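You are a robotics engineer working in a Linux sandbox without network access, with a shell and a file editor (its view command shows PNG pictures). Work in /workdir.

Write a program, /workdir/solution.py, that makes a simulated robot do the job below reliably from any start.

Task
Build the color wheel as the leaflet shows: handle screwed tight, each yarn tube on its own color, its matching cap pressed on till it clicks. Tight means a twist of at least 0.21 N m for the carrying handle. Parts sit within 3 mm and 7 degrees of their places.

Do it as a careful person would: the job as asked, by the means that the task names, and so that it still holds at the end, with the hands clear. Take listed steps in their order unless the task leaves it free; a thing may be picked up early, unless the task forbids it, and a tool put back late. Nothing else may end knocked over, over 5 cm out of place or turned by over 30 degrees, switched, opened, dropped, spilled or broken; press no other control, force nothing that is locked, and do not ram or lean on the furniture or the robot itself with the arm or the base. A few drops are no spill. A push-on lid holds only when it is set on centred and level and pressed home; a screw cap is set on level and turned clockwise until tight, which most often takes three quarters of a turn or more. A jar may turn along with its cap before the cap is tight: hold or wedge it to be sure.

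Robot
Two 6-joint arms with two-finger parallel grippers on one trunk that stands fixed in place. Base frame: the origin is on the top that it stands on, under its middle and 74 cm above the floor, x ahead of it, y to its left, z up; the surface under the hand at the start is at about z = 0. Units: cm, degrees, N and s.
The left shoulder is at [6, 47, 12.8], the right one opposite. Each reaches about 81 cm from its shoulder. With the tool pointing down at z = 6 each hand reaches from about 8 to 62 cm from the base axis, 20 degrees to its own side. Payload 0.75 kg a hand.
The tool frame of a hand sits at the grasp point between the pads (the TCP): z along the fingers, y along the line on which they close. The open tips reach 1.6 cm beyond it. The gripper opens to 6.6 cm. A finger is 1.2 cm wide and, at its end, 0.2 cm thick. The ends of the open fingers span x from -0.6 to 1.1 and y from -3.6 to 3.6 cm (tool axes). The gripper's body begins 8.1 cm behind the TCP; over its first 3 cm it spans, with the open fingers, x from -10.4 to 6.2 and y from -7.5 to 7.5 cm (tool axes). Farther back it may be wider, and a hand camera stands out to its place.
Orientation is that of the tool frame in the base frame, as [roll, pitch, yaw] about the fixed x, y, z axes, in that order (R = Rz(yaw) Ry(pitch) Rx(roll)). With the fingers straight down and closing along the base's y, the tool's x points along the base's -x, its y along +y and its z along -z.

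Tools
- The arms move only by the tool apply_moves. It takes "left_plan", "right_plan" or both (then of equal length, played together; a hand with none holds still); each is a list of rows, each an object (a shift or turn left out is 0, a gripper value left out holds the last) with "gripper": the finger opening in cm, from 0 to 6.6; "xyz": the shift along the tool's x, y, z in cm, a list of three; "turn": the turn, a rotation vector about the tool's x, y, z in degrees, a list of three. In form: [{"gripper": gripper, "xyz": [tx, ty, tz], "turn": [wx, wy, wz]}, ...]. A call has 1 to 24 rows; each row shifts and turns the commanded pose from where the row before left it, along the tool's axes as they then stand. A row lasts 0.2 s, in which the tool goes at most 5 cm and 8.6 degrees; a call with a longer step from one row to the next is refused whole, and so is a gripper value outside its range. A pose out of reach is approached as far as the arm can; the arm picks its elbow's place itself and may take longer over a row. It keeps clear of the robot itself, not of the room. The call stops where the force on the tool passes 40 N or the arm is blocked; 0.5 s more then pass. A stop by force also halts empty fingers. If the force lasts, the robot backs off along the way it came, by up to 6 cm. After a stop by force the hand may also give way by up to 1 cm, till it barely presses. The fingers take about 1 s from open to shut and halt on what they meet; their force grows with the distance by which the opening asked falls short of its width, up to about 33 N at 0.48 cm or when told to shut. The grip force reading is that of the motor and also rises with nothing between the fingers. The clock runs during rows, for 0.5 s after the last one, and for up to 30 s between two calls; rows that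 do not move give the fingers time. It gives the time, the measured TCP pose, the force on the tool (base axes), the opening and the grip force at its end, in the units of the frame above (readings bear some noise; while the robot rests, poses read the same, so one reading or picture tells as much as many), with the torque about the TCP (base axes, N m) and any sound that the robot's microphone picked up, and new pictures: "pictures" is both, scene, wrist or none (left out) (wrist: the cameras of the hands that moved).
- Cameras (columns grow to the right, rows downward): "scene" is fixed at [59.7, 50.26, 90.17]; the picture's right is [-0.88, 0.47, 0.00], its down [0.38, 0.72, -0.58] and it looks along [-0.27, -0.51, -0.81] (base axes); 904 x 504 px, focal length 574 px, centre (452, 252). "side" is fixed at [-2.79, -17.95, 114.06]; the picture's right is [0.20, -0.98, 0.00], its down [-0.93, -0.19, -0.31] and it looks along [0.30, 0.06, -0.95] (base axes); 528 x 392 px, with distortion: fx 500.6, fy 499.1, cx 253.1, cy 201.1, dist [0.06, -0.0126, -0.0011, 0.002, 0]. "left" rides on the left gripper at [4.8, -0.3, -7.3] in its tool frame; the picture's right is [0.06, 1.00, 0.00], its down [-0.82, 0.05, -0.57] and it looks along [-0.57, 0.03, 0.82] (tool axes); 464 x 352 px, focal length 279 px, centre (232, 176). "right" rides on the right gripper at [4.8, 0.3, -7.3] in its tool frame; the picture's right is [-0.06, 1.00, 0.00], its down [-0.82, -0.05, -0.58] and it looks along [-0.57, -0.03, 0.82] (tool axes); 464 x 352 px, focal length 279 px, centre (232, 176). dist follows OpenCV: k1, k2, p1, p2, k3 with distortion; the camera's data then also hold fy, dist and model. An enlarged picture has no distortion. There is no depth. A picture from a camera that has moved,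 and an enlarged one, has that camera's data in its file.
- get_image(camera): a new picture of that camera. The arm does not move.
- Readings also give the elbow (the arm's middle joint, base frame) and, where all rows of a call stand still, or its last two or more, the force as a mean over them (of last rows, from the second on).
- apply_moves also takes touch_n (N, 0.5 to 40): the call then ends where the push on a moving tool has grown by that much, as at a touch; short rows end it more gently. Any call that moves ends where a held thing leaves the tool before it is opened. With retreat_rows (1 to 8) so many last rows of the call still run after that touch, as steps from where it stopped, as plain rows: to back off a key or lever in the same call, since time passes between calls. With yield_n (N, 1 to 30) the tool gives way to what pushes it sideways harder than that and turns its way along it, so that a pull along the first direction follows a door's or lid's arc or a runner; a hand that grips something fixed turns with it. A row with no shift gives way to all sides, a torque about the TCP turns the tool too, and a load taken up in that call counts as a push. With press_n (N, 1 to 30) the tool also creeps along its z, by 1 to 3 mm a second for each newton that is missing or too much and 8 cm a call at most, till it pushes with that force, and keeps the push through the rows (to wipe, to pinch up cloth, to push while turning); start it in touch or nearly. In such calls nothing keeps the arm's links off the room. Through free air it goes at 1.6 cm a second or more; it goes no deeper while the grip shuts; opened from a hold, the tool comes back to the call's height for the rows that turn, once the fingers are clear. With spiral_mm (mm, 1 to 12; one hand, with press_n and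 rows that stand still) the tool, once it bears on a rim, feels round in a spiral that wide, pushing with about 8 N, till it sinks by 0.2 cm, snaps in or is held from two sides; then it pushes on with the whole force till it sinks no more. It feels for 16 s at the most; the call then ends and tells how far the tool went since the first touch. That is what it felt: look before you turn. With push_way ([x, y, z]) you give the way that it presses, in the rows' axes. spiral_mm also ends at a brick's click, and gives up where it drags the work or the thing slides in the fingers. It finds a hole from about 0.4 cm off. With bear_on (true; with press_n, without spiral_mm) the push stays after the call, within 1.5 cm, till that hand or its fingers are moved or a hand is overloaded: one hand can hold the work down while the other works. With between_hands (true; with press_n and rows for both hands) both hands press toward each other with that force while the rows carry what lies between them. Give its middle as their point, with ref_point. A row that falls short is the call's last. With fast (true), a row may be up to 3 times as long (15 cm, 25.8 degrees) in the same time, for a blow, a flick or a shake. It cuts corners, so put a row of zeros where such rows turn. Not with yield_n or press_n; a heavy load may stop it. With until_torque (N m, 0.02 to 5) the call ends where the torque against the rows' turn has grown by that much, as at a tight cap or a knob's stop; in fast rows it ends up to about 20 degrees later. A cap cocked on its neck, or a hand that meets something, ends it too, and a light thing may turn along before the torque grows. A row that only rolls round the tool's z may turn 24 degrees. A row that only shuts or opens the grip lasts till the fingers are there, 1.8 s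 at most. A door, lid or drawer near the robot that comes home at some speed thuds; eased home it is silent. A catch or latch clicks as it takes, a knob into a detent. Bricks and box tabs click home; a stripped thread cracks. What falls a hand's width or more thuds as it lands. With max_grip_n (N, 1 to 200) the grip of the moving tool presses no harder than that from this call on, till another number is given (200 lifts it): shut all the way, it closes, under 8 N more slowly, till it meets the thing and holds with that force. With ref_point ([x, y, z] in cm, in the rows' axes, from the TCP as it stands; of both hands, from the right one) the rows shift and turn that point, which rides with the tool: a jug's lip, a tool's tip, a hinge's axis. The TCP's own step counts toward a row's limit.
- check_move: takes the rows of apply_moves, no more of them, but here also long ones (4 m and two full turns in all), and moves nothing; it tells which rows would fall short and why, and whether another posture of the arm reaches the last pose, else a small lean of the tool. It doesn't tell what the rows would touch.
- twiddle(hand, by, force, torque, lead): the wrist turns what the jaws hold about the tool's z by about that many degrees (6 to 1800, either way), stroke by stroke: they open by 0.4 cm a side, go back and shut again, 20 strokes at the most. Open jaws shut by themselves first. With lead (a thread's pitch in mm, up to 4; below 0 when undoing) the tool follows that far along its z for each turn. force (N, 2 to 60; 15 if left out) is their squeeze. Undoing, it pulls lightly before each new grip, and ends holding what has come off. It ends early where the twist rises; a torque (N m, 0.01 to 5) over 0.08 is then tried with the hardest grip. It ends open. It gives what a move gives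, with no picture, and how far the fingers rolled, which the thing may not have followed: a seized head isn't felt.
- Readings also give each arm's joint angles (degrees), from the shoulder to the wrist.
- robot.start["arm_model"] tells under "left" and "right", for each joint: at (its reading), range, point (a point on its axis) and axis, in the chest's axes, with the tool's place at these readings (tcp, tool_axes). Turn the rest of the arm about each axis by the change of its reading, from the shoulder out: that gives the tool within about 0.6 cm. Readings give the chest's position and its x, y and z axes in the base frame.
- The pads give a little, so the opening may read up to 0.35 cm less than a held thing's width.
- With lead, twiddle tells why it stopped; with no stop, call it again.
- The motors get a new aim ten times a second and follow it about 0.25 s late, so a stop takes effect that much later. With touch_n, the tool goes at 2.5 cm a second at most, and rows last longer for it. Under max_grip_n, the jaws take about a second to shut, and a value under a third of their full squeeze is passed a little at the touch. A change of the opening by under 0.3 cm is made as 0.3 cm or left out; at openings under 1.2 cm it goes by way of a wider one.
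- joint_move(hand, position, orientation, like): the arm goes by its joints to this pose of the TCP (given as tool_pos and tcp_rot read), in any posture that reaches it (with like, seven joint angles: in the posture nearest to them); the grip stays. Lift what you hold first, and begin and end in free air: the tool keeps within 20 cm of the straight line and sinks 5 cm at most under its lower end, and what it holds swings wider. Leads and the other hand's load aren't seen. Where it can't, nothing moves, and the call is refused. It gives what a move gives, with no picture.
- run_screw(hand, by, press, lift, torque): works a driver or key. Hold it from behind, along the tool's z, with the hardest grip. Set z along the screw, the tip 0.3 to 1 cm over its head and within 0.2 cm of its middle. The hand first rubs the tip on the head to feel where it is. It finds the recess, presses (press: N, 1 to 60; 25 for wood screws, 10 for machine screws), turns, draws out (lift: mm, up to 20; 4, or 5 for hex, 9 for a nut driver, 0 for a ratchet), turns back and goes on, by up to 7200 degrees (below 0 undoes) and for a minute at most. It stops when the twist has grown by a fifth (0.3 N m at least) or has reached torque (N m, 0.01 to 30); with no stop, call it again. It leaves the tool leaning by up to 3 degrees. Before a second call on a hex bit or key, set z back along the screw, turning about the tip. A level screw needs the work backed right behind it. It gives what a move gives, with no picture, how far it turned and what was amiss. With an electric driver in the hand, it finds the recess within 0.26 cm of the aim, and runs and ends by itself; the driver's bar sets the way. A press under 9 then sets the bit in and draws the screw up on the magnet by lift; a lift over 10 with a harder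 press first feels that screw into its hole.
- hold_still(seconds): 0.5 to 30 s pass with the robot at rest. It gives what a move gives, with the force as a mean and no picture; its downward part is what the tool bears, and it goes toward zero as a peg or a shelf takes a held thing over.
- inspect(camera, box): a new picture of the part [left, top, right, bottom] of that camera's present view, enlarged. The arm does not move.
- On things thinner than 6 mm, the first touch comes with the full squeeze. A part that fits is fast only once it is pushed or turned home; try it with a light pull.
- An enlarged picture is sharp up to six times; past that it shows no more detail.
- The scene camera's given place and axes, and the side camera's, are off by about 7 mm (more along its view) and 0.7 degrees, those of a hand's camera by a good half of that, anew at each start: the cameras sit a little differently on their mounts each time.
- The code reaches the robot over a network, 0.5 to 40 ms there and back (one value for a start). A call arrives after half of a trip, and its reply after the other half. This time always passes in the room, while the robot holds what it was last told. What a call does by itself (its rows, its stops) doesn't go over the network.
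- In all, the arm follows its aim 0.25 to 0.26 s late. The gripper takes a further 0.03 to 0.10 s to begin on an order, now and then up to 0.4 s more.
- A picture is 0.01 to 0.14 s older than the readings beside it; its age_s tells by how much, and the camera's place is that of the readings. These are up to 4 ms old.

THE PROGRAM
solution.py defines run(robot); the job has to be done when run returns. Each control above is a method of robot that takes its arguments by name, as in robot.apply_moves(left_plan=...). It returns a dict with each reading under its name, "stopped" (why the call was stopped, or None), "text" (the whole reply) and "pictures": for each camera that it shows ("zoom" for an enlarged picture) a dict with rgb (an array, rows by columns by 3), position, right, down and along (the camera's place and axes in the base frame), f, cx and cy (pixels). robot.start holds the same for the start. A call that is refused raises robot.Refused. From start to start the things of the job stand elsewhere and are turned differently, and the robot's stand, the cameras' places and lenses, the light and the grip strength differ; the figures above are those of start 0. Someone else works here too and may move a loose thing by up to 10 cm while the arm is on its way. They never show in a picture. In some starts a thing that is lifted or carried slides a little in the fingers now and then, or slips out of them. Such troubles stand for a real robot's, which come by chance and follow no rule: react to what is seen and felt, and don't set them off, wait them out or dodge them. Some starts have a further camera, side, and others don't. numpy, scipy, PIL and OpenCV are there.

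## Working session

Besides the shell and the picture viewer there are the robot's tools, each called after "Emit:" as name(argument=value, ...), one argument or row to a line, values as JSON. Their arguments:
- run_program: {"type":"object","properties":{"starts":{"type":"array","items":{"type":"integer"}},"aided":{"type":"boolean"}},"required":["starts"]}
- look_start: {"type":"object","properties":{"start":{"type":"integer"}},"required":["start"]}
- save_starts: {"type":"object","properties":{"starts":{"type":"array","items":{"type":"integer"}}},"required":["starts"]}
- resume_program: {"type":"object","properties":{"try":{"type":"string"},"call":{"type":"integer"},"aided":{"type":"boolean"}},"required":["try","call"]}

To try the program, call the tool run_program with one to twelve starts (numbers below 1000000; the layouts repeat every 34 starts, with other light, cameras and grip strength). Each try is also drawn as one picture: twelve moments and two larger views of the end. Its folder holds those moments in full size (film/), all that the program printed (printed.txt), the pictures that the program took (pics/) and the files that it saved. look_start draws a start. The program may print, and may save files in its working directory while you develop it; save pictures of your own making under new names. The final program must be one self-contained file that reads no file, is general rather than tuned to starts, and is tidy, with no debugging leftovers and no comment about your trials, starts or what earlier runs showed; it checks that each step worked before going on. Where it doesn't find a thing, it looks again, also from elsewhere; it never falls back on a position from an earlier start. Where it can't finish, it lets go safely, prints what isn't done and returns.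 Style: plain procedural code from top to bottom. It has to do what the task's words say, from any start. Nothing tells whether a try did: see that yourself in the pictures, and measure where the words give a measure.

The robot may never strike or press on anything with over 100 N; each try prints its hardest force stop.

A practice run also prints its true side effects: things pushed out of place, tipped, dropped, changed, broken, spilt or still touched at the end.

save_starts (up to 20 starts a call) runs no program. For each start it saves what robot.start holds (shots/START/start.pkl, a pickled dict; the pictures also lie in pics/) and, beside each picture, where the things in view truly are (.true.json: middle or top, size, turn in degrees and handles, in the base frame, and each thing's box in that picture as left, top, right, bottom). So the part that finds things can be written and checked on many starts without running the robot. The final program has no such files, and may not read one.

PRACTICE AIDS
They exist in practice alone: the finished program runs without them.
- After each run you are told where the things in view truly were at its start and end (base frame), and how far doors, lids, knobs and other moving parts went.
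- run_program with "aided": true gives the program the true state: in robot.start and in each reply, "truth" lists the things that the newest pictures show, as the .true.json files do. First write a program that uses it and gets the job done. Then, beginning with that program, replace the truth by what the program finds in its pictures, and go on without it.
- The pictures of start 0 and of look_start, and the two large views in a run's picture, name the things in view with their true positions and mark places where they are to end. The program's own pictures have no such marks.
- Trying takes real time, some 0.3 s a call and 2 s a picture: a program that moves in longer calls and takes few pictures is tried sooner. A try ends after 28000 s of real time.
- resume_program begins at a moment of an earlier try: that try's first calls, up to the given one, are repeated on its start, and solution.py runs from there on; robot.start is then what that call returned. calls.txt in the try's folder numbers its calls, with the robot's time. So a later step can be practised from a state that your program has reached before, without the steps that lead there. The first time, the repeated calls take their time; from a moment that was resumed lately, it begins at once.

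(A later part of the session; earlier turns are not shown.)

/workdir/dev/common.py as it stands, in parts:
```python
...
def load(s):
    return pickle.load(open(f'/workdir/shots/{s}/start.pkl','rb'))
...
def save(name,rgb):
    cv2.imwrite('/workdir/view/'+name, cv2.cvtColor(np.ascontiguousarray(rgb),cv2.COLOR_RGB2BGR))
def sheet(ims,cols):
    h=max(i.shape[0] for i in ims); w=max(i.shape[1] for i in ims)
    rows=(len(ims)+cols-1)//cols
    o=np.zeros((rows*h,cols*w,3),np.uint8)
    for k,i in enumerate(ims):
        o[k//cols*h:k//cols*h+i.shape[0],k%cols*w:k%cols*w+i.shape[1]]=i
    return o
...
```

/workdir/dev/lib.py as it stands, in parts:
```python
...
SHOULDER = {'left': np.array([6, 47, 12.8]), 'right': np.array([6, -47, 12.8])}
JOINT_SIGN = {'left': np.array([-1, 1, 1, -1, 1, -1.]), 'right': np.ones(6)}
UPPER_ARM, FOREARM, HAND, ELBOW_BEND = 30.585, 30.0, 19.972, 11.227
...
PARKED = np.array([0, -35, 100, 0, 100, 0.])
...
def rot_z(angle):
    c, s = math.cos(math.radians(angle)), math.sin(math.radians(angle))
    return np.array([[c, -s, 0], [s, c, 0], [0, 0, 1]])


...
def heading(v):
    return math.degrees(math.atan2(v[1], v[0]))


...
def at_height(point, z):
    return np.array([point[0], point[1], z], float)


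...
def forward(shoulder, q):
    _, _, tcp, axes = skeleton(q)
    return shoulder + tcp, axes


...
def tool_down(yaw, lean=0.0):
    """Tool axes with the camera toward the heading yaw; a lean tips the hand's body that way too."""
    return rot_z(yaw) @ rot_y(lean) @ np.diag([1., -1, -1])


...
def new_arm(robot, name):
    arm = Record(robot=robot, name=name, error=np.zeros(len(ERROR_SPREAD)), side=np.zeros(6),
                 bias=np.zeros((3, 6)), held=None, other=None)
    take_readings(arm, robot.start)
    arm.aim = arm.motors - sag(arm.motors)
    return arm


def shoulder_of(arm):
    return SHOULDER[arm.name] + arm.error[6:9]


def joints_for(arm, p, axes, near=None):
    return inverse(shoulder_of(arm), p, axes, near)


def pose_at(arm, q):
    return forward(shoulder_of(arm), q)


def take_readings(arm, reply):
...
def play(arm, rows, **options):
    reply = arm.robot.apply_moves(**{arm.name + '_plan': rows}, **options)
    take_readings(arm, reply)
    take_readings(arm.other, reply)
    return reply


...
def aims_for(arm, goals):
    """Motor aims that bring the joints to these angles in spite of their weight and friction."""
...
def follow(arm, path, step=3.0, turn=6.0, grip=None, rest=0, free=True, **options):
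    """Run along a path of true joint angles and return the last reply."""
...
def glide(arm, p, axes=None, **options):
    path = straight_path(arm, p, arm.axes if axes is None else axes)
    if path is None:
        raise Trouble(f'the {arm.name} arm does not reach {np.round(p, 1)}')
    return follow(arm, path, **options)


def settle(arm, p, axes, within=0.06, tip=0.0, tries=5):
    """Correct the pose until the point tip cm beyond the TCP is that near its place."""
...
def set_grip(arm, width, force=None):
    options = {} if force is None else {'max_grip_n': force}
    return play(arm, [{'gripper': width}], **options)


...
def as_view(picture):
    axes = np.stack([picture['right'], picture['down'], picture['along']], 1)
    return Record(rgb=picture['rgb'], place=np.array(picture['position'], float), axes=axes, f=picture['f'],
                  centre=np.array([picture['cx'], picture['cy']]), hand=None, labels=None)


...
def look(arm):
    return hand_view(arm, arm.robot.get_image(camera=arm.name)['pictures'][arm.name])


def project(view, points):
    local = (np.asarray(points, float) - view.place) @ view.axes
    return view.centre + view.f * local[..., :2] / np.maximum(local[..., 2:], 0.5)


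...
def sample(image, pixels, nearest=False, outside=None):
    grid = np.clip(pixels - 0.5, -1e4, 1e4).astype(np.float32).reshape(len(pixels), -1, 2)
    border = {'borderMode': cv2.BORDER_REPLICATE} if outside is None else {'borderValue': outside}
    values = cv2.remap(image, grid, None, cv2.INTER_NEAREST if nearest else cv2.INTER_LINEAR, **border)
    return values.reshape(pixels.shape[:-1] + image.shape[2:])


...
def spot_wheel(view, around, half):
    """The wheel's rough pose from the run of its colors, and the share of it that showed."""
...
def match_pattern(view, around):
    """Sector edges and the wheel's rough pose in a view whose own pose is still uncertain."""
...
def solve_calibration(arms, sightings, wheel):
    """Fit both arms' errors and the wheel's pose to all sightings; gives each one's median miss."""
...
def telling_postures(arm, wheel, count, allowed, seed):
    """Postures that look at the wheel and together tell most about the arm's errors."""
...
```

```bash
cd /workdir; cat src/20_motion.py; cat src/30_camera.py
```

```text
# ---------------------------------------------------------------- moving an arm
#
# An arm's record holds its motor readings (motors), the pose last commanded (aim) and its
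# calibration (error); q, p and axes are the true joint angles and tool pose that follow.

ERROR_SPREAD = np.array([1.0, 1.0, 1.0, 2.0, 2.0, 2.0,      # joint zeros
                         0.25, 0.25, 0.15,                  # shoulder
                         0.4, 0.4, 0.4, 0.35, 0.35, 0.2,    # camera place and turn
                         0.01])                             # focal length


def new_arm(robot, name):
    arm = Record(robot=robot, name=name, error=np.zeros(len(ERROR_SPREAD)), side=np.zeros(6),
                 bias=np.zeros((3, 6)), held=None, other=None)
    take_readings(arm, robot.start)
    arm.aim = arm.motors - sag(arm.motors)
    return arm


def shoulder_of(arm):
    return SHOULDER[arm.name] + arm.error[6:9]


def joints_for(arm, p, axes, near=None):
    return inverse(shoulder_of(arm), p, axes, near)


def pose_at(arm, q):
    return forward(shoulder_of(arm), q)


def take_readings(arm, reply):
    key = arm.name + '_'
    joints = np.delete(np.array(reply[key + 'joint angles'], float), 2) * JOINT_SIGN[arm.name]
    axes = Rotation.from_euler('xyz', reply[key + 'tcp_rot'], degrees=True).as_matrix()
    finer = inverse(SHOULDER[arm.name], np.array(reply[key + 'tool_pos']), axes, joints)
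    arm.motors = finer if finer is not None and np.abs(finer - joints).max() < 1 else joints
    arm.width = reply[key + 'gripper_width']
    arm.force = np.array(reply.get(key + 'mean force', reply[key + 'contact_force']), float)
    arm.torque = np.array(reply[key + 'wrist_torque'], float)
    update_pose(arm)


def update_pose(arm):
    arm.q = arm.motors + arm.error[:6]
    arm.p, arm.axes = pose_at(arm, arm.q)


def sag(q):
    return weight_torques(q) * [0, 0.135, 0.15, 0.8, 0.2, 0]


def dead_band(q):
    return np.array([0.17, 0.1, 0.45, 0.13, 0.15, 0.33]) + np.abs(weight_torques(q)) * [0, 0.075, 0, 0, 0, 0]


def lose_aim(arm):
    """After the robot has changed its own aim, take it to be where the arm rests."""
    arm.aim = arm.motors - sag(arm.motors)
    arm.side = np.zeros(6)
    arm.bias[:] = 0


def play(arm, rows, **options):
    reply = arm.robot.apply_moves(**{arm.name + '_plan': rows}, **options)
    take_readings(arm, reply)
    take_readings(arm.other, reply)
    return reply


def rows_to(arm, aims):
    """Rows that lead the commanded pose through these motor angles."""
    rows = []
    p, axes = forward(0, arm.aim)
    for aim in aims:
        p1, axes1 = forward(0, aim)
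        rows.append({'xyz': (axes.T @ (p1 - p)).tolist(), 'turn': turn_vector(axes.T @ axes1).tolist()})
        p, axes = p1, axes1
    return rows


def aims_for(arm, goals):
    """Motor aims that bring the joints to these angles in spite of their weight and friction."""
    aims, last = [], arm.motors
    for goal in goals:
        moving = np.abs(goal - last) > 0.05
        arm.side = np.where(moving, np.sign(goal - last), arm.side)
        last = np.where(moving, goal, last)
        bias = arm.bias[arm.side.astype(int), np.arange(6)]
        aims.append(goal - sag(goal) + arm.side * dead_band(goal) + bias)
    return aims


def learn_lag(arm, goal, gain):
    miss = np.clip(goal - arm.motors, -1, 1) * gain
    arm.bias += 0.5 * miss
    arm.bias[arm.side.astype(int), np.arange(6)] += 0.5 * miss


def pace(path, step, turn):
    """Points along a joint path, at most step cm and turn degrees apart and closer at both ends."""
    poses = [forward(0, q) for q in path]
    cost = [max(norm(b[0] - a[0]) / step, norm(turn_vector(a[1].T @ b[1])) / turn, 1e-6)
            for a, b in zip(poses, poses[1:])]
    along = np.concatenate([[0], np.cumsum(cost)])
    if along[-1] <= 0.4:
        return [path[-1]]
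    count = max(2, math.ceil(along[-1] + 1.1))
    weights = np.ones(count)
    weights[0], weights[-1] = 0.55, 0.35
    marks = np.cumsum(weights) / weights.sum() * along[-1]
    path = np.array(path)
    return list(np.stack([np.interp(marks, along, path[:, j]) for j in range(6)], 1))


def follow(arm, path, step=3.0, turn=6.0, grip=None, rest=0, free=True, **options):
    """Run along a path of true joint angles and return the last reply."""
    goals = [q - arm.error[:6] for q in pace([arm.q] + list(path), step, turn)]
    aims = aims_for(arm, goals)
    aims += [aims[-1]] * rest
    rows = rows_to(arm, aims)
    while any(norm(r['xyz']) > 4.95 or norm(r['turn']) > 8.5 for r in rows) and (
            'touch_n' in options or any(norm(r['xyz']) > 14 or norm(r['turn']) > 25 for r in rows)):
        aims = [a for pair in zip([arm.aim] + aims, aims) for a in ((pair[0] + pair[1]) / 2, pair[1])]
        rows = rows_to(arm, aims)
    if grip is not None:
        rows[0]['gripper'] = grip
    for first in range(0, len(rows), 24):
        some = rows[first:first + 24]
        fast = {'fast': True} if any(norm(r['xyz']) > 4.95 or norm(r['turn']) > 8.5 for r in some) else {}
        reply = play(arm, some, **fast, **options)
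        if reply['stopped']:
            lose_aim(arm)
            return reply
        arm.aim = aims[first + len(some) - 1]
    if free:
        learn_lag(arm, goals[-1], 0.5)
    return reply


def straight_path(arm, p, axes, start=None):
    """Joint angles along the straight line to a pose, or None where it leaves the arm's reach."""
    q = arm.q if start is None else start
    p0, axes0 = pose_at(arm, q)
    turn = turn_vector(axes0.T @ axes)
    count = max(1, math.ceil(norm(p - p0) / 1.5), math.ceil(norm(turn) / 6))
    path = []
    for t in np.arange(1, count + 1) / count:
        q = joints_for(arm, p0 + t * (p - p0), axes0 @ turn_matrix(t * turn), q)
        if q is None or np.any(q < JOINT_LOW + 2) or np.any(q > JOINT_HIGH - 2):
            return None
        path.append(q)
    return path


def glide(arm, p, axes=None, **options):
    path = straight_path(arm, p, arm.axes if axes is None else axes)
    if path is None:
        raise Trouble(f'the {arm.name} arm does not reach {np.round(p, 1)}')
    return follow(arm, path, **options)


def settle(arm, p, axes, within=0.06, tip=0.0, tries=5):
    """Correct the pose until the point tip cm beyond the TCP is that near its place."""
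    goal = joints_for(arm, p, axes, arm.q)
    if goal is None:
        raise Trouble(f'the {arm.name} arm does not reach {np.round(p, 1)}')
    goal = goal - arm.error[:6]
    for attempt in range(tries + 1):
        miss = p - arm.p + tip * (axes[:, 2] - arm.axes[:, 2])
        miss = norm(miss * [1, 1, 0.5])
        if attempt == tries or (miss < within and norm(turn_vector(axes.T @ arm.axes)) < 0.5 + 4 * within):
            return miss
        aims = aims_for(arm, [goal])
        if play(arm, rows_to(arm, aims) + [{}])['stopped']:
            lose_aim(arm)
            raise Trouble(f'the {arm.name} hand met something')
        arm.aim = aims[-1]
        learn_lag(arm, goal, 0.9)


def set_grip(arm, width, force=None):
    options = {} if force is None else {'max_grip_n': force}
    return play(arm, [{'gripper': width}], **options)


# ---------------------------------------------------------------- pictures

COLORS = ('red', 'orange', 'yellow', 'green', 'blue', 'purple')    # clockwise round the wheel
HUES = np.array([357, 26, 50, 133, 222, 275.])
CAMERA_PLACE = {'left': np.array([4.75, -0.285, -7.25]), 'right': np.array([4.75, 0.285, -7.25])}
CAMERA_AXES = {'left': rot_z(176.55) @ rot_y(35.1) @ rot_z(-90), 'right': rot_z(-176.55) @ rot_y(35.1) @ rot_z(-90)}


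def as_view(picture):
    axes = np.stack([picture['right'], picture['down'], picture['along']], 1)
    return Record(rgb=picture['rgb'], place=np.array(picture['position'], float), axes=axes, f=picture['f'],
                  centre=np.array([picture['cx'], picture['cy']]), hand=None, labels=None)


def hand_camera(name, error, q):
    """Place and axes of a hand's camera at the true joint angles q."""
    p, axes = forward(SHOULDER[name] + error[6:9], q)
    return p + axes @ (CAMERA_PLACE[name] + error[9:12]), axes @ turn_matrix(error[12:15]) @ CAMERA_AXES[name]


def apply_calibration(view, error):
    q = view.motors + error[:6]
    view.place, view.axes = hand_camera(view.hand, error, q)
    view.tool = forward(SHOULDER[view.hand] + error[6:9], q)
    view.f = view.given_f * (1 + error[15])


def hand_view(arm, picture):
    view = as_view(picture)
    axes = Rotation.from_matrix(view.axes @ CAMERA_AXES[arm.name].T).as_matrix()
    motors = inverse(SHOULDER[arm.name], view.place - axes @ CAMERA_PLACE[arm.name], axes, arm.motors)
    view.motors = arm.motors if motors is None else motors
    view.hand, view.given_f, view.width = arm.name, view.f, arm.width
    apply_calibration(view, arm.error)
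    return view


def look(arm):
    return hand_view(arm, arm.robot.get_image(camera=arm.name)['pictures'][arm.name])


def project(view, points):
    local = (np.asarray(points, float) - view.place) @ view.axes
    return view.centre + view.f * local[..., :2] / np.maximum(local[..., 2:], 0.5)


def rays(view, pixels):
    flat = (np.asarray(pixels, float) - view.centre) / view.f
    return unit(np.concatenate([flat, np.ones_like(flat[..., :1])], -1) @ view.axes.T)


def on_level(view, pixels, z):
    d = rays(view, pixels)
    return view.place + d * (z - view.place[2]) / np.minimum(d[..., 2:], -0.02)


def in_picture(view, pixels, border=2):
    return np.all((pixels > border) & (pixels < np.array(view.rgb.shape[1::-1]) - border), -1)


def sample(image, pixels, nearest=False, outside=None):
    grid = np.clip(pixels - 0.5, -1e4, 1e4).astype(np.float32).reshape(len(pixels), -1, 2)
    border = {'borderMode': cv2.BORDER_REPLICATE} if outside is None else {'borderValue': outside}
    values = cv2.remap(image, grid, None, cv2.INTER_NEAREST if nearest else cv2.INTER_LINEAR, **border)
    return values.reshape(pixels.shape[:-1] + image.shape[2:])


def level_grid(centre, half, cell, z):
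    """Points of a level square; rows run along x and columns along y."""
    steps = np.arange(-round(half / cell), round(half / cell) + 1) * cell
    x, y = np.meshgrid(centre[0] + steps, centre[1] + steps, indexing='ij')
    return np.stack([x, y, np.full_like(x, z)], -1)


def color_labels(view):
    """For each pixel the number of the wheel color that it shows, or -1."""
    if view.labels is None:
        hsv = cv2.cvtColor(view.rgb.astype(np.float32) / 255, cv2.COLOR_RGB2HSV)
        table = np.abs(wrap(np.arange(361)[:, None] - HUES)).argmin(1).astype(np.int16)
        view.labels = table[hsv[..., 0].astype(int)]
        view.labels[(hsv[..., 1] < 0.36) | (hsv[..., 2] < 0.15)] = -1
    return view.labels


def image_normals(view, points, tangents, outward):
    """Pixels of edge points and the unit normals of the edges there, on the outward side."""
    pixels = project(view, points)
    t = unit(project(view, points + 0.01 * tangents) - pixels)
    normals = np.stack([t[:, 1], -t[:, 0]], 1)
    side = ((project(view, points + 0.01 * outward) - pixels) * normals).sum(1)
    return pixels, normals * np.where(side < 0, -1, 1)[:, None]


def strongest_rise(image, pixels, normals, reach):
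    """Where the image rises most along each normal, and by how much per pixel."""
    steps = np.arange(-reach - 1, reach + 1.01, 0.5)
    profile = sample(image, pixels[:, None] + steps[None, :, None] * normals[:, None])
    rise = profile[:, 2:] - profile[:, :-2]
    best = rise[:, 1:-1].argmax(1) + 1
    before, peak, after = (rise[np.arange(len(pixels)), best + k] for k in (-1, 0, 1))
    shift = np.clip(0.5 * (before - after) / np.minimum(before - 2 * peak + after, -1e-6), -1, 1)
    return pixels + (steps[1:-1][best] + 0.5 * shift)[:, None] * normals, peak


def moved_view(view, change):
    return Record(**{**vars(view), 'place': view.place + change[:3], 'axes': turn_matrix(change[3:]) @ view.axes})
```

```bash
cd /workdir; cat src/40_wheel.py; cat dev/common.py dev/build.py; cat solution.py; cat dev/t1.py
```

```text
# ---------------------------------------------------------------- the wheel base
#
# The wheel's pose is its middle (x, y) and the heading of its red sector.

WHEEL_RADIUS, WHEEL_TOP, RING_CIRCLE = 10.5, 1.0, 6.2
POST_TOP, STUD_TOP = 7.1, 8.5


def wheel_pattern():
    """Points on the sectors' edges, with the outward normal and the sector's number."""
    rows = []
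    for k in range(6):
        for angle in np.linspace(-26, 26, 14):
            rows.append([*10.27 * direction(angle - 60 * k), *direction(angle - 60 * k), k])
        for angle in np.linspace(-22, 22, 6):
            rows.append([*3.59 * direction(angle - 60 * k), *-direction(angle - 60 * k), k])
        for side in (-1, 1):
            line = rot_z(side * 28.75 - 60 * k)
            rows += [[*r * line[:, 0], *side * line[:, 1], k] for r in np.linspace(4, 9.9, 10)]
    rows = np.array(rows)
    return rows[:, :3], rows[:, 3:6], rows[:, 6].astype(int)


SECTOR_POINTS, SECTOR_NORMALS, SECTOR_NUMBERS = wheel_pattern()


def on_wheel(wheel, points, z=WHEEL_TOP):
    return np.asarray(points) @ rot_z(wheel[2]).T + at_height(wheel, z)


def spot_wheel(view, around, half):
    """The wheel's rough pose from the run of its colors, and the share of it that showed."""
    cell = 0.35
    grid = level_grid(around, half + WHEEL_RADIUS, cell, WHEEL_TOP)
    labels = sample(color_labels(view), project(view, grid), nearest=True, outside=-1)
    phase = np.where(labels >= 0, np.exp(1j * np.radians(60 * labels)), 0)
    disc = level_grid((0, 0), WHEEL_RADIUS, cell, 0)
    r = np.hypot(disc[..., 0], disc[..., 1])
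    template = np.exp(1j * np.arctan2(disc[..., 1], disc[..., 0])) * ((r > 3.6) & (r < 10.3))
    match = fftconvolve(phase, template[::-1, ::-1], 'same') / np.abs(template).sum()
    best = np.unravel_index(np.abs(match).argmax(), match.shape)
    return np.array([*grid[best][:2], np.degrees(np.angle(match[best]))]), abs(match[best])


def sector_edges(view, wheel, reach):
    """Sector edges found near where the pose puts them: pattern points, pixels and normals."""
    outward = SECTOR_NORMALS @ rot_z(wheel[2]).T
    pixels, normals = image_normals(view, on_wheel(wheel, SECTOR_POINTS), np.cross(outward, UP), outward)
    whiteness = cv2.GaussianBlur(view.rgb.min(2).astype(np.float32), (0, 0), 0.6)
    found, rise = strongest_rise(whiteness, pixels, normals, reach)
    inside = sample(color_labels(view), found - 2.5 * normals, nearest=True, outside=-1)
    good = in_picture(view, found, 4) & (rise > 10) & (inside == SECTOR_NUMBERS)
    return SECTOR_POINTS[good], found[good], normals[good]


def edge_misses(view, wheel, edges):
    points, found, normals = edges
    return ((project(view, on_wheel(wheel, points)) - found) * normals).sum(1)


def match_pattern(view, around):
    """Sector edges and the wheel's rough pose in a view whose own pose is still uncertain."""
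    wheel, share = spot_wheel(view, around, 12)
    if share < 0.3:
        return None
    for reach in (10, 6, 3, 2):
        edges = sector_edges(view, wheel, reach)
        if len(edges[0]) < 90:
            return None
        fit = least_squares(lambda x: edge_misses(moved_view(view, x), wheel, edges), np.zeros(6),
                            loss='cauchy', f_scale=reach / 8, max_nfev=12)
        view = moved_view(view, fit.x)
    return (edges, wheel) if np.median(np.abs(fit.fun)) < 0.6 else None


def solve_calibration(arms, sightings, wheel):
    """Fit both arms' errors and the wheel's pose to all sightings; gives each one's median miss."""
    size = len(ERROR_SPREAD)

    def misses(x):
        errors = {arm.name: x[k * size:(k + 1) * size] * ERROR_SPREAD for k, arm in enumerate(arms)}
        for view, _ in sightings:
            apply_calibration(view, errors[view.hand])
        return [edge_misses(view, x[-3:], edges) for view, edges in sightings]

    def residuals(x):
        return np.concatenate([np.concatenate(misses(x)) / 0.9, x[:-3]])

    x = np.concatenate([arm.error / ERROR_SPREAD for arm in arms] + [wheel])
    x = least_squares(residuals, x, max_nfev=8).x
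    x = least_squares(residuals, x, loss='soft_l1', f_scale=1.0, max_nfev=12).x
    for k, arm in enumerate(arms):
        arm.error = x[k * size:(k + 1) * size] * ERROR_SPREAD
        update_pose(arm)
    return x[-3:], [np.median(np.abs(m)) for m in misses(x)]


def telling_postures(arm, wheel, count, allowed, seed):
    """Postures that look at the wheel and together tell most about the arm's errors."""
    rng = np.random.default_rng(seed)
    middle = at_height(wheel, WHEEL_TOP)
    marks = middle + 10 * np.array([direction(a) for a in range(0, 360, 60)])
    options = []
    for _ in range(4000):
        gaze = rot_z(rng.uniform(-180, 180)) @ rot_y(180 + rng.uniform(0, 45)) @ rot_z(rng.uniform(-180, 180))
        axes = gaze @ rot_y(35)
        place = middle - 2 * gaze[:, 0] - rng.uniform(24, 34) * gaze[:, 2]
        q = joints_for(arm, place - axes @ CAMERA_PLACE[arm.name], axes)
        if comfortable(q) and abs(q[5]) < 150 and allowed(q):
            options.append(q)
            if len(options) == 70:
                break

    def seen(q, error):
        place, axes = hand_camera(arm.name, error, q + error[:6])
        local = (marks - place) @ axes
        return (280 * (1 + error[15]) * local[:, :2] / local[:, 2:]).ravel()

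    slopes = [np.stack([seen(q, e) - seen(q, 0 * e) for e in np.diag(ERROR_SPREAD)], 1) / 0.4 for q in options]
    known, chosen = np.eye(len(ERROR_SPREAD)), []
    while options and len(chosen) < count:
        best = int(np.argmax([np.linalg.slogdet(known + s.T @ s)[1] for s in slopes]))
        slope = slopes.pop(best)
        known += slope.T @ slope
        chosen.append(options.pop(best))
    return sorted(chosen, key=lambda q: q[5])

import pickle, json, glob, numpy as np, cv2
def load(s):
    return pickle.load(open(f'/workdir/shots/{s}/start.pkl','rb'))
def truth(s):
    t={}
    for f in glob.glob(f'/workdir/shots/{s}/pics/*.true.json'):
        for x in json.load(open(f))['things']: t[x['name']]=x
    return t
def save(name,rgb):
    cv2.imwrite('/workdir/view/'+name, cv2.cvtColor(np.ascontiguousarray(rgb),cv2.COLOR_RGB2BGR))
def sheet(ims,cols):
    h=max(i.shape[0] for i in ims); w=max(i.shape[1] for i in ims)
    rows=(len(ims)+cols-1)//cols
    o=np.zeros((rows*h,cols*w,3),np.uint8)
    for k,i in enumerate(ims):
        o[k//cols*h:k//cols*h+i.shape[0],k%cols*w:k%cols*w+i.shape[1]]=i
    return o
def loadpic(path):
    p=json.load(open(path+'.json')); p={k:(np.array(v,float) if isinstance(v,list) else v) for k,v in p.items()}
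    p['rgb']=cv2.imread(path+'.png')[:,:,::-1].copy(); return p
def proj(p,X):
    d=np.asarray(X,float)-p['position']; z=d@p['along']
    return np.stack([p['cx']+p['f']*(d@p['right'])/z,p['cy']+p['f']*(d@p['down'])/z],-1)
def ray(p,uv):
    uv=np.asarray(uv,float); return p['along']+((uv[...,0:1]-p['cx'])*p['right']+(uv[...,1:2]-p['cy'])*p['down'])/p['f']
def onz(p,uv,z):
    d=ray(p,uv); return p['position']+d*((z-p['position'][2])/d[...,2:3])
def ortho(p,c,z,half,res):
    n=int(2*half/res); g=(np.arange(n)+.5)*res-half
    X=np.stack([c[0]+g[None,:]+0*g[:,None],c[1]-g[:,None]+0*g[None,:],np.full((n,n),z)],-1)
    uv=proj(p,X).astype(np.float32)-0.5
    return cv2.remap(p['rgb'],uv[...,0],uv[...,1],cv2.INTER_CUBIC)
import glob
def source(upto='99'):
    return ''.join(open(f).read() for f in sorted(glob.glob('/workdir/src/*.py')) if f.split('/')[-1][:2]<=upto)
if __name__=='__main__':
    open('/workdir/dev/lib.py','w').write(source())
import sys; sys.path.insert(0,'/workdir/dev')
import numpy as np, pickle, time
from kin0 import *
def run(robot):
    T={t['name']:t for t in robot.start['truth']} if isinstance(robot.start['truth'],list) else {t['name']:t for t in robot.start['truth']['things']}
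    B=np.array(T['color wheel base']['centre']); B[2]=0.6
    cmd={}; log=[]
    rng=np.random.default_rng(int(B[0]*10))
    def goq(h,q1,**k):
        q0=cmd[h]; n=1
        while True:
            P=[fk(h,q0+(q1-q0)*i/n) for i in range(n+1)]
            rows=[{'xyz':list(P[i][1].T@(P[i+1][0]-P[i][0])),'turn':list(vrot(P[i][1].T@P[i+1][1]))} for i in range(n)]
            if max(np.linalg.norm(r['xyz']) for r in rows)<4.9 and max(np.linalg.norm(r['turn']) for r in rows)<8.5: break
            n+=1
        for i in range(0,n,24):
            r=robot.apply_moves(**{h+'_plan':rows[i:i+24]},**(k if i+24>=n else {}))
        cmd[h]=q1; return r
    park=np.array([0,-35,100,0,100,0.])
    for h in ('left','right'):
        p,R=fk(h,park); 
        r=robot.joint_move(hand=h,position=list(p),orientation=list(Rotation.from_matrix(R).as_euler('xyz',degrees=True)),like=list(np.insert(park*SIGN[h],2,0)))
        print(r['time_s'],readq(r,h),r['stopped']); cmd[h]=park.copy()
    for h in ('left','right'):
        Q=[]
        while len(Q)<22:
            az=rng.uniform(-180,180); tilt=rng.uniform(0,45); roll=rng.uniform(-180,180); dist=rng.uniform(24,36)
            C=rz(az)@ry(180+tilt)@rz(roll)
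            R=C@ry(35); cp=B+rng.normal(0,2,3)*[1,1,0]+C[:,0]*-2-dist*C[:,2]
            p=cp-R@[4.8,0,-7.3]
            q=ik(h,p,R)
            if q is None or (q<LOW+8).any() or (q>HIGH-8).any() or q[4]<20 or q[2]<25: continue
            pts=[p,p-L3*R[:,2],p+R@[-10.4,0,-9]]
            if min(x[2] for x in pts)<17 or max(x[0] for x in pts)>48 or min(np.hypot(*x[:2]) for x in pts)<17: continue
            Q.append(q)
        order=[]; c=cmd[h]
        while Q:
            i=int(np.argmin([np.abs(q-c).max() for q in Q])); c=Q.pop(i); order.append(c)
        for q in order:
            r=goq(h,q)
            r=robot.apply_moves(**{h+'_plan':[{}]},pictures='wrist')
            print(h,r['time_s'],np.round(q,1),np.round(readq(r,h)-q,1),r['stopped'])
            log.append(dict(h=h,cmd=q,r={k:v for k,v in r.items() if k not in('truth',)}))
        goq(h,park)
    pickle.dump(dict(log=log,T=T),open('log.pkl','wb'))
from lib import *; import common as cm, pickle, time
np.set_printoptions(precision=2,suppress=True,linewidth=200)
for s in (4,8,10,23):
    D=pickle.load(open(f'../runs/005_start{s}/log.pkl','rb')); w=D['T']['color wheel base']
    st=cm.load(s); rob=Record(start=st); t=time.time()
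    print(w['centre'],w['yaw']+90, spot_wheel(as_view(st['pictures']['scene']),(28,0),25))
    for sub in (slice(0,None),slice(0,None,3),slice(1,None,3),slice(2,None,3)):
        arms=[new_arm(rob,h) for h in ('left','right')]; S=[]
        for l in D['log'][sub]:
            a=arms[l['h']=='right']; take_readings(a,l['r']); v=hand_view(a,l['r']['pictures'][a.name]); m=match_pattern(v,w['centre'])
            if m: S.append((v,m[0])); wh=m[1]
        t=time.time(); wheel,ms=solve_calibration(arms,S,wh)
        print(len(S),wheel,np.max(ms).round(2),round(time.time()-t,1)); 
        for a in arms: print('    ',a.error[:15],(a.error[15]*100).round(1))
t=time.time(); print(np.array(telling_postures(arms[0],wheel,8,lambda q:True,0)),time.time()-t)
```

View /workdir/start0/pics/000_scene.png

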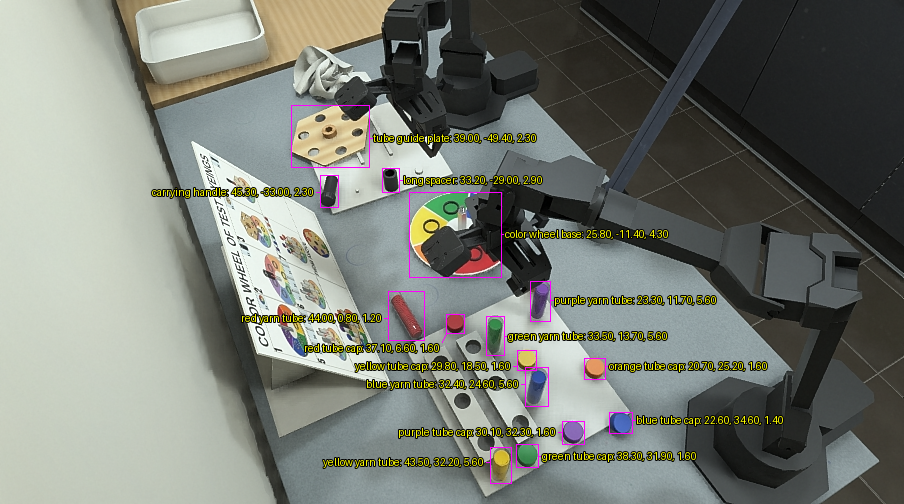

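```bash
cd /workdir; cat > dev/xp.py <<'EOF'
# helpers for experiments
from lib import *
import pickle, time
np.set_printoptions(precision=2,suppress=True,linewidth=200)
def truth_of(reply):
    t=reply['truth']; t=t if isinstance(t,list) else t['things']
    return {x['name']:x for x in t}
def rough_allowed(arm):
    def f(q):
        p,R=pose_at(arm,q)
        pts=[p,p-HAND*R[:,2],p+R@[-10.4,0,-9],p+R@[6.2,0,-9]]
        return min(x[2] for x in pts)>17 and max(x[0] for x in pts)<48 and min(np.hypot(*x[:2]) for x in pts)>17
    return f
def jm(arm,q):
    aim=aims_for(arm,[q-arm.error[:6]])[0]
    p,R=forward(SHOULDER[arm.name],aim)
    r=arm.robot.joint_move(hand=arm.name,position=p.tolist(),orientation=Rotation.from_matrix(R).as_euler('xyz',degrees=True).tolist(),like=np.insert(aim*JOINT_SIGN[arm.name],2,0).tolist())
    arm.aim=aim; take_readings(arm,r); take_readings(arm.other,r); return r
def go(arm,q,**k):
    n=max(2,int(np.abs(q-arm.q).max()/3))
    return follow(arm,[arm.q+(q-arm.q)*t for t in np.arange(1,n+1)/n],**{'step':6,'turn':14,**k})
def startup(robot,names=('left','right'),count=8):
    arms=[new_arm(robot,h) for h in ('left','right')]; arms[0].other,arms[1].other=arms[1],arms[0]
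    for a in arms: jm(a,PARKED)
    wheel,share=spot_wheel(as_view(robot.get_image(camera='scene')['pictures']['scene']),(28,0),25)
    S=[]
    for a in arms:
        if a.name not in names: continue
        for q in telling_postures(a,wheel,count,rough_allowed(a),0):
            r=go(a,q,rest=1); v=look(a); m=match_pattern(v,wheel)
            if m: S.append((v,m[0])); wh=m[1]
        go(a,PARKED)
    wheel,ms=solve_calibration(arms,S,wh)
    print('calib',len(S),wheel,np.max(ms).round(2),r['time_s'])
    return arms,wheel,S
EOF
cat > solution.py <<'EOF'
import sys; sys.path.insert(0,'/workdir/dev')
from xp import *
def run(robot):
    T=truth_of(robot.start)
    arms,wheel,S=startup(robot); L,R=arms
    print(T.get('color wheel base'))
    pickle.dump(dict(err=[a.error for a in arms],wheel=wheel),open('cal.pkl','wb'))
    # photograph the right hand with the left camera
    views=[]
    P=np.array([26,-4,24.])
    axes=tool_down(90,55)
    q=joints_for(L,np.array([24,22,26.]),tool_down(90,35+20)); print('L',q)
    go(L,q,rest=1)
    for yaw in (0,90,-90):
        q=joints_for(R,P,tool_down(yaw)); print('R',q)
        if q is None: continue
        go(R,q,rest=1)
        for w in ((6.6,3.2) if yaw!=0 else (3.2,)):
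            set_grip(R,w); v=look(L); views.append((v,R.p,R.axes,R.width)); 
            if yaw==90: views.append((look(R),R.p,R.axes,R.width))
    pickle.dump(views,open('views.pkl','wb'))
    go(L,PARKED)
    # settle test + post grasp
    W=at_height(wheel,0)
    ax=tool_down(heading(W-shoulder_of(R))+180)
    go(R,joints_for(R,W+[0,0,14],ax),grip=4)
    print('err',R.p-W-[0,0,14])
    for d in ([0,0,12],[0.3,0,12],[0.3,0.3,12],[0,0,12],[0,0,5]):
        r=glide(R,W+d,ax,rest=1); t=r['time_s']; e=R.p-W-d
        m=settle(R,W+d,ax); r=robot.hold_still(seconds=0.5); print(d,e,R.p-W-d,round(m,3),round(r['time_s']-t,1))
    r=set_grip(R,0,20); print('w',R.width,r['right_grip_force'],R.p-W)
    r=glide(R,W+[0,0,7],ax,rest=3); print(R.p-W,R.force)
    r=glide(R,W+[-2,-8,7],rot_z(45)@ax,rest=3); print(R.p-W,R.force)
    r=glide(R,W+[-2,-8,4],rot_z(45)@ax,touch_n=6,step=0.5); print(R.p-W,R.force,r['stopped'],r['text'][:600])
    for k in range(3):
        r=play(R,[{},{}]); print('still',R.p-W,R.force)
    set_grip(R,5,200); print(R.p-W)
    r=play(R,[{'xyz':[0,0,-2.5]}]*4+[{}]); print('up 10',R.p-W,R.force)
EOF
python dev/build.py
```

```text
(no output)
```

Emit:
run_program(
  starts=[4],
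  aided=true,
)

```text
start 4: the program ran to its end; ended at 110 s after 93 calls; force stops 0; side effects: none; picture: runs/006_start4/film.png
truly, at the start (base frame, cm): color wheel base middle [34.2, 1.8, 4.3], turned -91.0 degrees; long spacer middle [33.3, -22.2, 2.9], turned -34.0 degrees; tube guide plate middle [23.0, -35.8, 2.1], turned 9.0 degrees; red yarn tube middle [27.7, 27.2, 5.6], turned -82.0 degrees; orange yarn tube middle [27.3, 32.1, 5.6], turned -105.0 degrees; yellow yarn tube middle [23.3, 20.3, 5.6], turned 142.0 degrees; green yarn tube middle [29.2, 38.9, 5.6], turned -119.0 degrees; blue yarn tube middle [35.9, 29.6, 5.6], turned -88.0 degrees; purple yarn tube middle [45.3, 34.8, 5.6], turned 18.0 degrees; carrying handle middle [44.2, -36.3, 2.3], turned -150.0 degrees; red tube cap middle [29.8, 20.1, 1.6], turned -150.0 degrees; orange tube cap middle [39.8, 42.7, 1.6], turned 149.0 degrees; yellow tube cap middle [37.6, 15.9, 1.6], turned -15.0 degrees; green tube cap middle [45.6, 18.6, 1.6], turned 110.0 degrees; blue tube cap middle [18.9, 35.0, 1.6], turned -55.0 degrees; purple tube cap middle [46.1, 42.3, 1.4], turned 132.0 degrees
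truly, at the end (base frame, cm): color wheel base middle [33.9, 1.1, 4.3], turned -92.0 degrees; long spacer middle [33.3, -22.2, 2.9], turned -34.0 degrees; tube guide plate middle [23.0, -35.8, 2.1], turned 9.0 degrees; red yarn tube middle [27.7, 27.2, 5.6], turned -82.0 degrees; orange yarn tube middle [27.3, 32.1, 5.6], turned -105.0 degrees; yellow yarn tube middle [23.3, 20.3, 5.6], turned 142.0 degrees; green yarn tube middle [29.2, 38.9, 5.6], turned -119.0 degrees; blue yarn tube middle [35.9, 29.6, 5.6], turned -88.0 degrees; purple yarn tube middle [45.3, 34.8, 5.6], turned 18.0 degrees; carrying handle middle [44.2, -36.3, 2.3], turned -150.0 degrees; red tube cap middle [29.8, 20.1, 1.6], turned -150.0 degrees; orange tube cap middle [39.8, 42.7, 1.6], turned 149.0 degrees; yellow tube cap middle [37.6, 15.9, 1.6], turned -15.0 degrees; green tube cap middle [45.6, 18.6, 1.6], turned 110.0 degrees; blue tube cap middle [18.9, 35.0, 1.6], turned -55.0 degrees; purple tube cap middle [46.1, 42.3, 1.4], turned 132.0 degrees
calib 16 [34.54  1.62 -0.77] 0.3 42.0
{'name': 'color wheel base', 'centre': [34.2, 1.8, 4.3], 'size': [21.0, 21.0, 8.5], 'yaw': -91.0, 'tilt': 0, 'foot_top_z': [0.0, 8.5]}
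L [-25.42 -29.82 128.09 -55.05  64.5   81.98]
R [  65.02   24.91   52.78    0.    102.31 -114.98]
R [ 65.02  24.91  52.78   0.   102.31 155.02]
R [ 65.02  24.91  52.78   0.   102.31 -24.98]
err [ 0.04 -0.34 -0.24]
[0, 0, 12] [ 0.05 -0.09 -0.01] [-0.12  0.07 -0.13] 0.152 5.6
[0.3, 0, 12] [-0.01 -0.05  0.11] [ 0.1  -0.01  0.13] 0.124 5.6
[0.3, 0.3, 12] [ 0.02 -0.07 -0.05] [ 0.03 -0.03  0.04] 0.049 2.0
[0, 0, 12] [0.04 0.06 0.07] [-0.03 -0.03  0.  ] 0.044 5.6
[0, 0, 5] [-0.15 -0.01  0.26] [ 0.02 -0.03 -0.03] 0.038 3.8
w 1.82 18.2 [0.11 0.06 5.22]
[-0.06 -0.28  6.06] [ -7.18 -13.72 -17.63]
[-0.95 -4.29  7.19] [2.  1.9 0.9]
[-1.08 -4.51  6.96] [-4.6 -7.1 -1.4] stopped in row 3 (right hand): the force on the tool changed by as much as was asked; the commanded pose now lies on the row's line, as far along as the tool got time_s: 103.8
left_tool_pos: [25.66, 47.39, 34.49]
left_tcp_rot: [178.8, 14.5, -179.6]
left_contact_force: [-0.3, -0.4, 2.2]
left_wrist_torque: [0.01, 0.06, 0.01]
left_gripper_width: 6.6
left_grip_force: 0.0
left_joint angles: [0.2, -35.0, 0.0, 99.2, -1.4, 101.3, 0.3]
left_elbow: [-6.3, 47.01, 40.8]
right_tool_pos: [33.03, -2.64, 7.14]
right_tcp_rot: [179.8, 0.0, -92.8]
right_contact_force: [-4.6, -7.1, -1.4]
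right_wrist_torque: [0.07, -0.05, 0.1]
right_gripper_width: 0.0
right_grip_force: 18.4
right_joint angles: [58.6, 36.5, 0.0, 65.5, 0.2, 78.1, -28.7]
right_elbow: [17.8, -27.7, 33.41]
righ
still [-1.07 -4.49  6.97] [-4.41 -7.78 -1.31]
still [-1.07 -4.48  6.98] [-4.1  -7.42 -1.39]
still [-1.06 -4.47  6.99] [-4.03 -6.66 -1.15]
[-1.05 -4.46  7.07]
up 10 [-0.97 -4.47 15.96] [-2.2 -1.9 -3.2]
```

View /workdir/runs/006_start4/film.png

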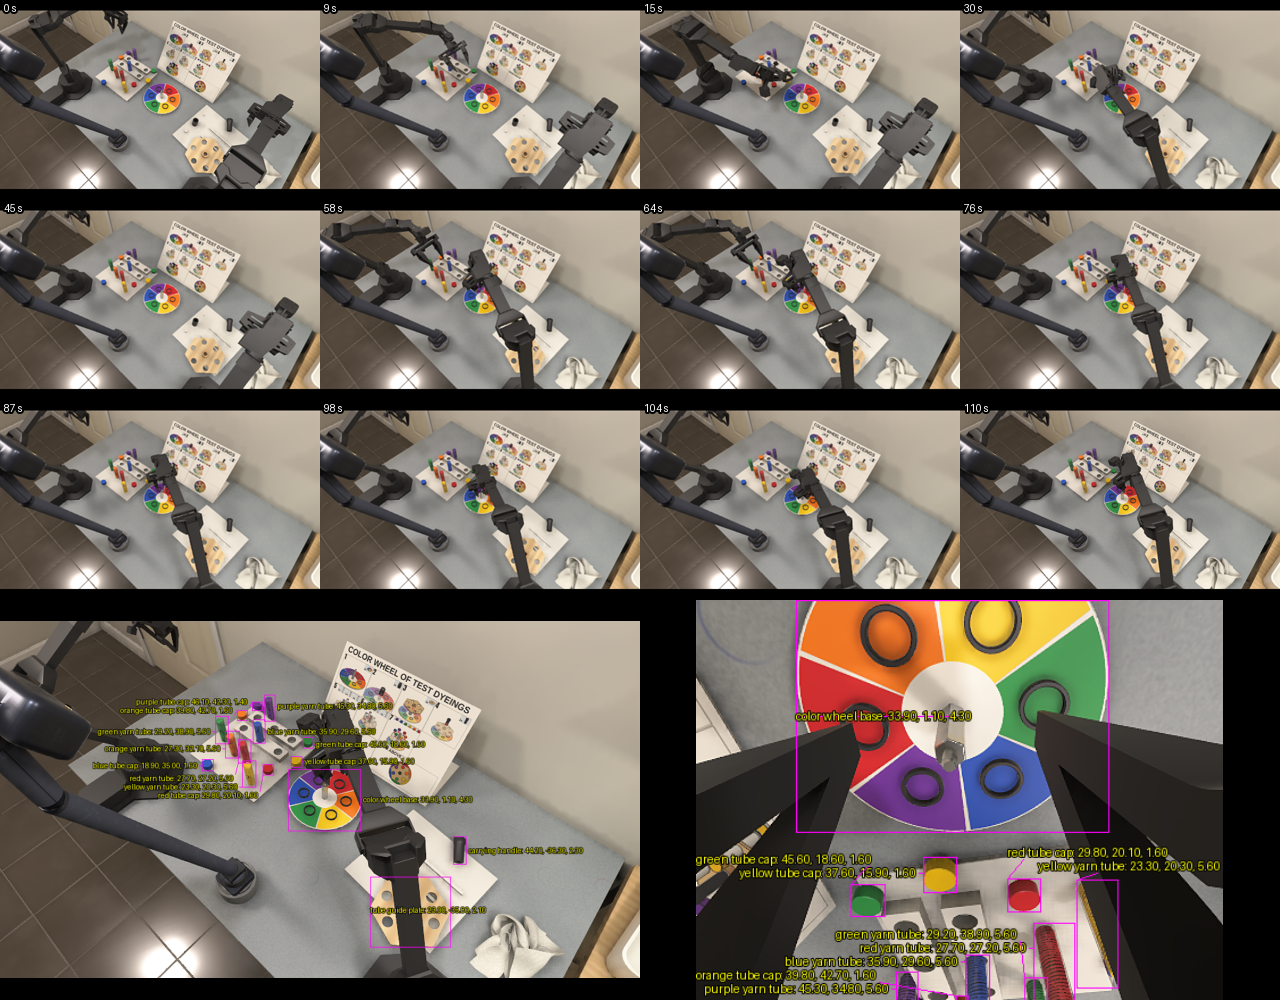

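```bash
cd /workdir/runs/006_start4; tail -32 calls.txt | cut -c1-220; ls pics | tail -20
```

```text
62 76.6 s hold_still
63 77.5 s apply_moves
64 78.4 s apply_moves
65 79.3 s apply_moves
66 80.3 s apply_moves
67 81.2 s apply_moves
68 82.1 s apply_moves
69 83.1 s hold_still
70 84.0 s apply_moves
71 85.0 s apply_moves
72 86.0 s hold_still
73 86.9 s apply_moves
74 87.8 s apply_moves
75 88.7 s apply_moves
76 89.7 s apply_moves
77 90.6 s apply_moves
78 91.5 s apply_moves
79 92.5 s hold_still
80 94.0 s apply_moves
81 95.0 s apply_moves
82 95.9 s apply_moves
83 96.8 s apply_moves
84 97.8 s hold_still
85 99.1 s apply_moves
86 100.7 s apply_moves
87 102.7 s apply_moves
88 103.8 s apply_moves
89 104.7 s apply_moves
90 105.6 s apply_moves
91 106.5 s apply_moves
92 108.0 s apply_moves
93 109.6 s apply_moves
037_right.json
037_right.png
039_right.json
039_right.png
041_right.json
041_right.png
048_left.json
048_left.png
052_left.json
052_left.png
053_right.json
053_right.png
055_left.json
055_left.png
056_right.json
056_right.png
060_left.json
060_left.png
062_left.json
062_left.png
```

```bash
cd /workdir/dev; cat > f1.py <<'EOF'
from lib import *; import common as cm, pickle
V=pickle.load(open('../runs/006_start4/views.pkl','rb'))
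ims=[]
for v,p,R,w in V:
    im=cv2.resize(v.rgb,None,fx=1.5,fy=1.5,interpolation=cv2.INTER_CUBIC)
    im=(255*(im/255.)**0.55).astype(np.uint8)
    for k,c in enumerate([(255,0,0),(0,255,0),(0,0,255)]):
        a,b=project(v,[p,p+R[:,k]*1.6])*1.5; cv2.line(im,tuple(a.astype(int)),tuple(b.astype(int)),c,1)
    cv2.putText(im,f'{v.hand} w={w}',(5,20),0,0.6,(255,255,0),2); ims.append(im)
cm.save('f1.png',cm.sheet(ims[:6],2))
EOF
python f1.py
```

```text
(no output)
```

View /workdir/view/f1.png

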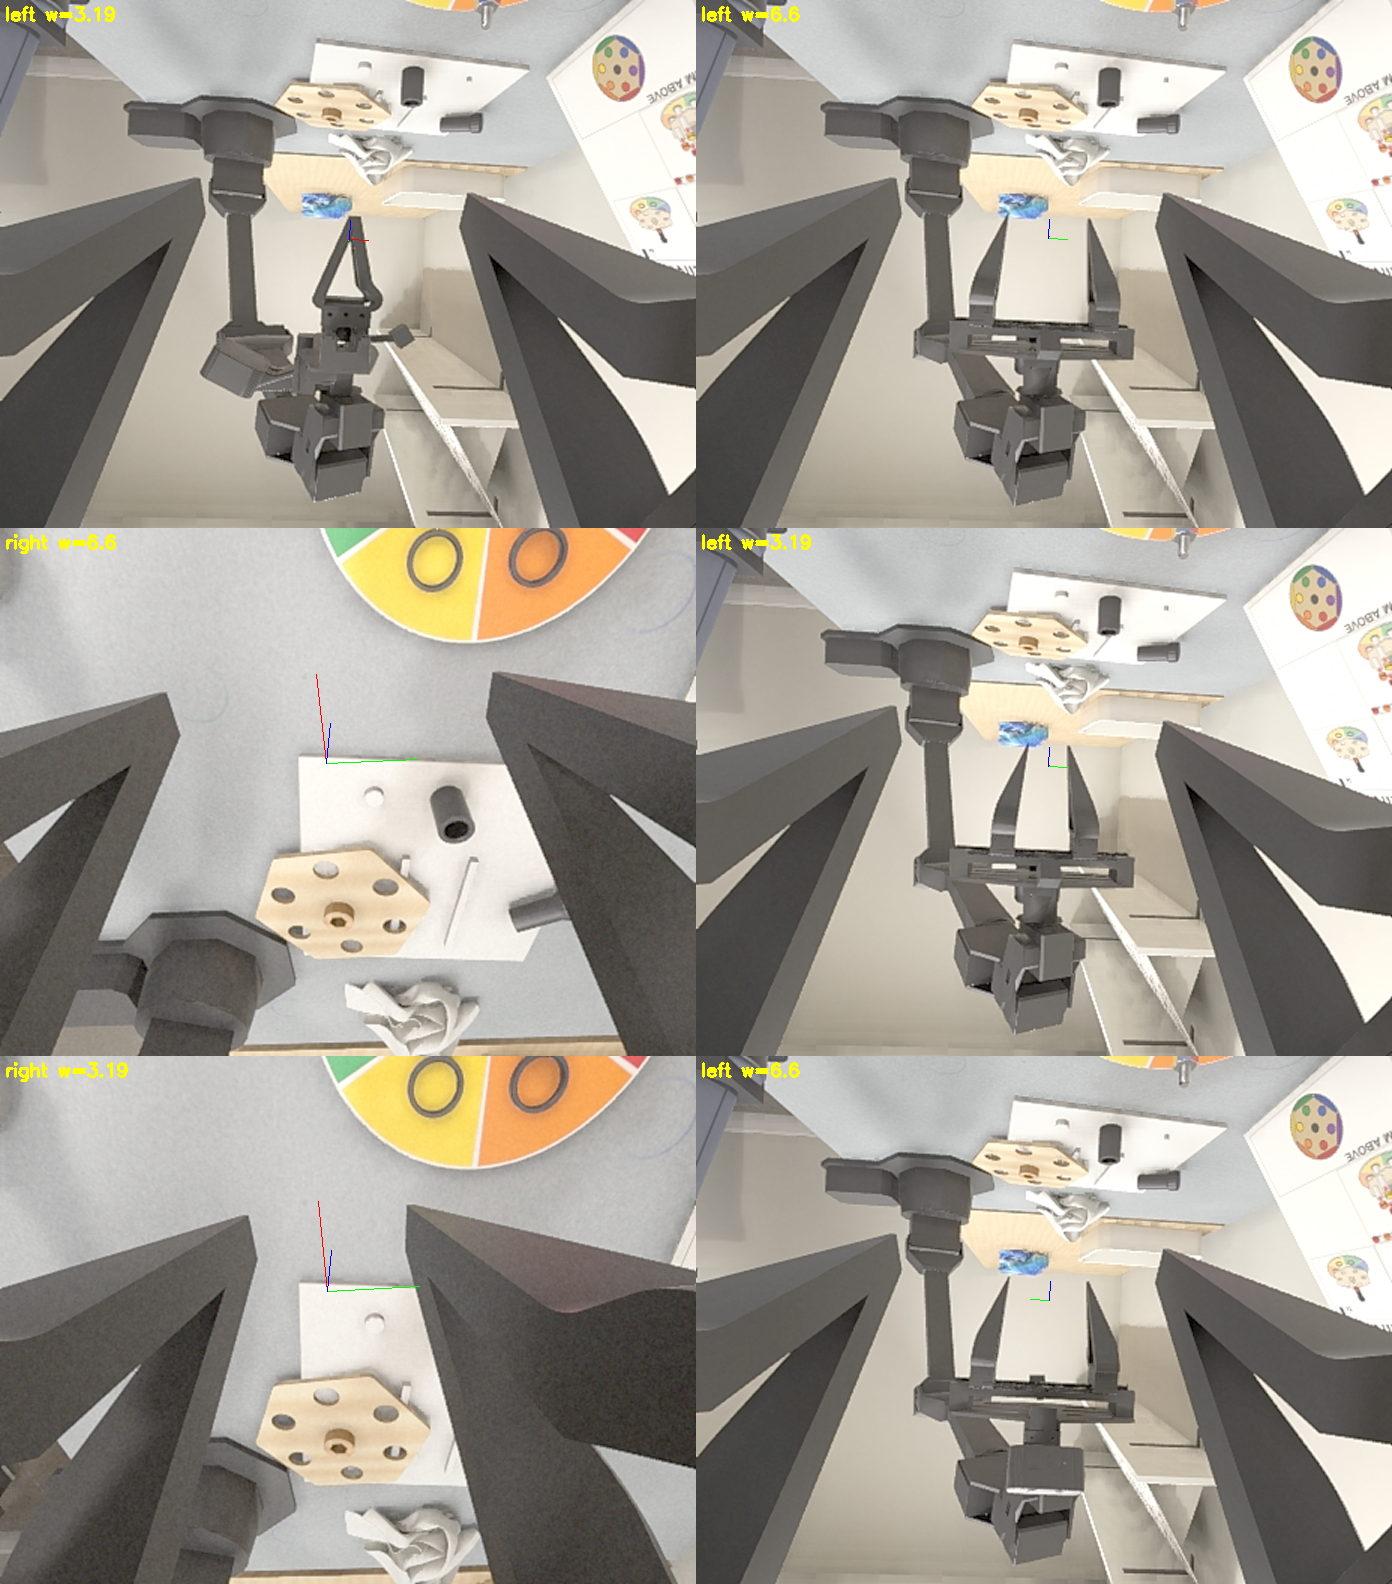

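```bash
cd /workdir/dev; cat > f2.py <<'EOF'
from lib import *; import common as cm, pickle
V=pickle.load(open('../runs/006_start4/views.pkl','rb'))
ims=[]
for i,ax,off in ((0,0,None),(1,1,0),(3,1,0)):
    v,p,R,w=V[i]
    s=28; u=np.arange(-13,10,1/s); z=np.arange(3,-26,-1/s)
    U,Z=np.meshgrid(u,z)
    o=R[:,1]*np.sign((v.place-p)@R[:,1])*w/2 if ax==0 else 0
    P=p+o+U[...,None]*R[:,ax]+Z[...,None]*R[:,2]
    im=sample(v.rgb,project(v,P)); im=np.ascontiguousarray((255*(im/255.)**0.55).astype(np.uint8))
    for k in range(-12,10,1):
        cv2.line(im,(int((k+13)*s),0),(int((k+13)*s),im.shape[0]),(255,0,0) if k%5==0 else (120,200,255),1)
    for k in range(-25,3,1):
        cv2.line(im,(0,int((3-k)*s)),(im.shape[1],int((3-k)*s)),(255,0,0) if k%5==0 else (120,200,255),1)
    ims.append(im)
cm.save('f2.png',cm.sheet(ims,3))
EOF
python f2.py
```

```text
(no output)
```

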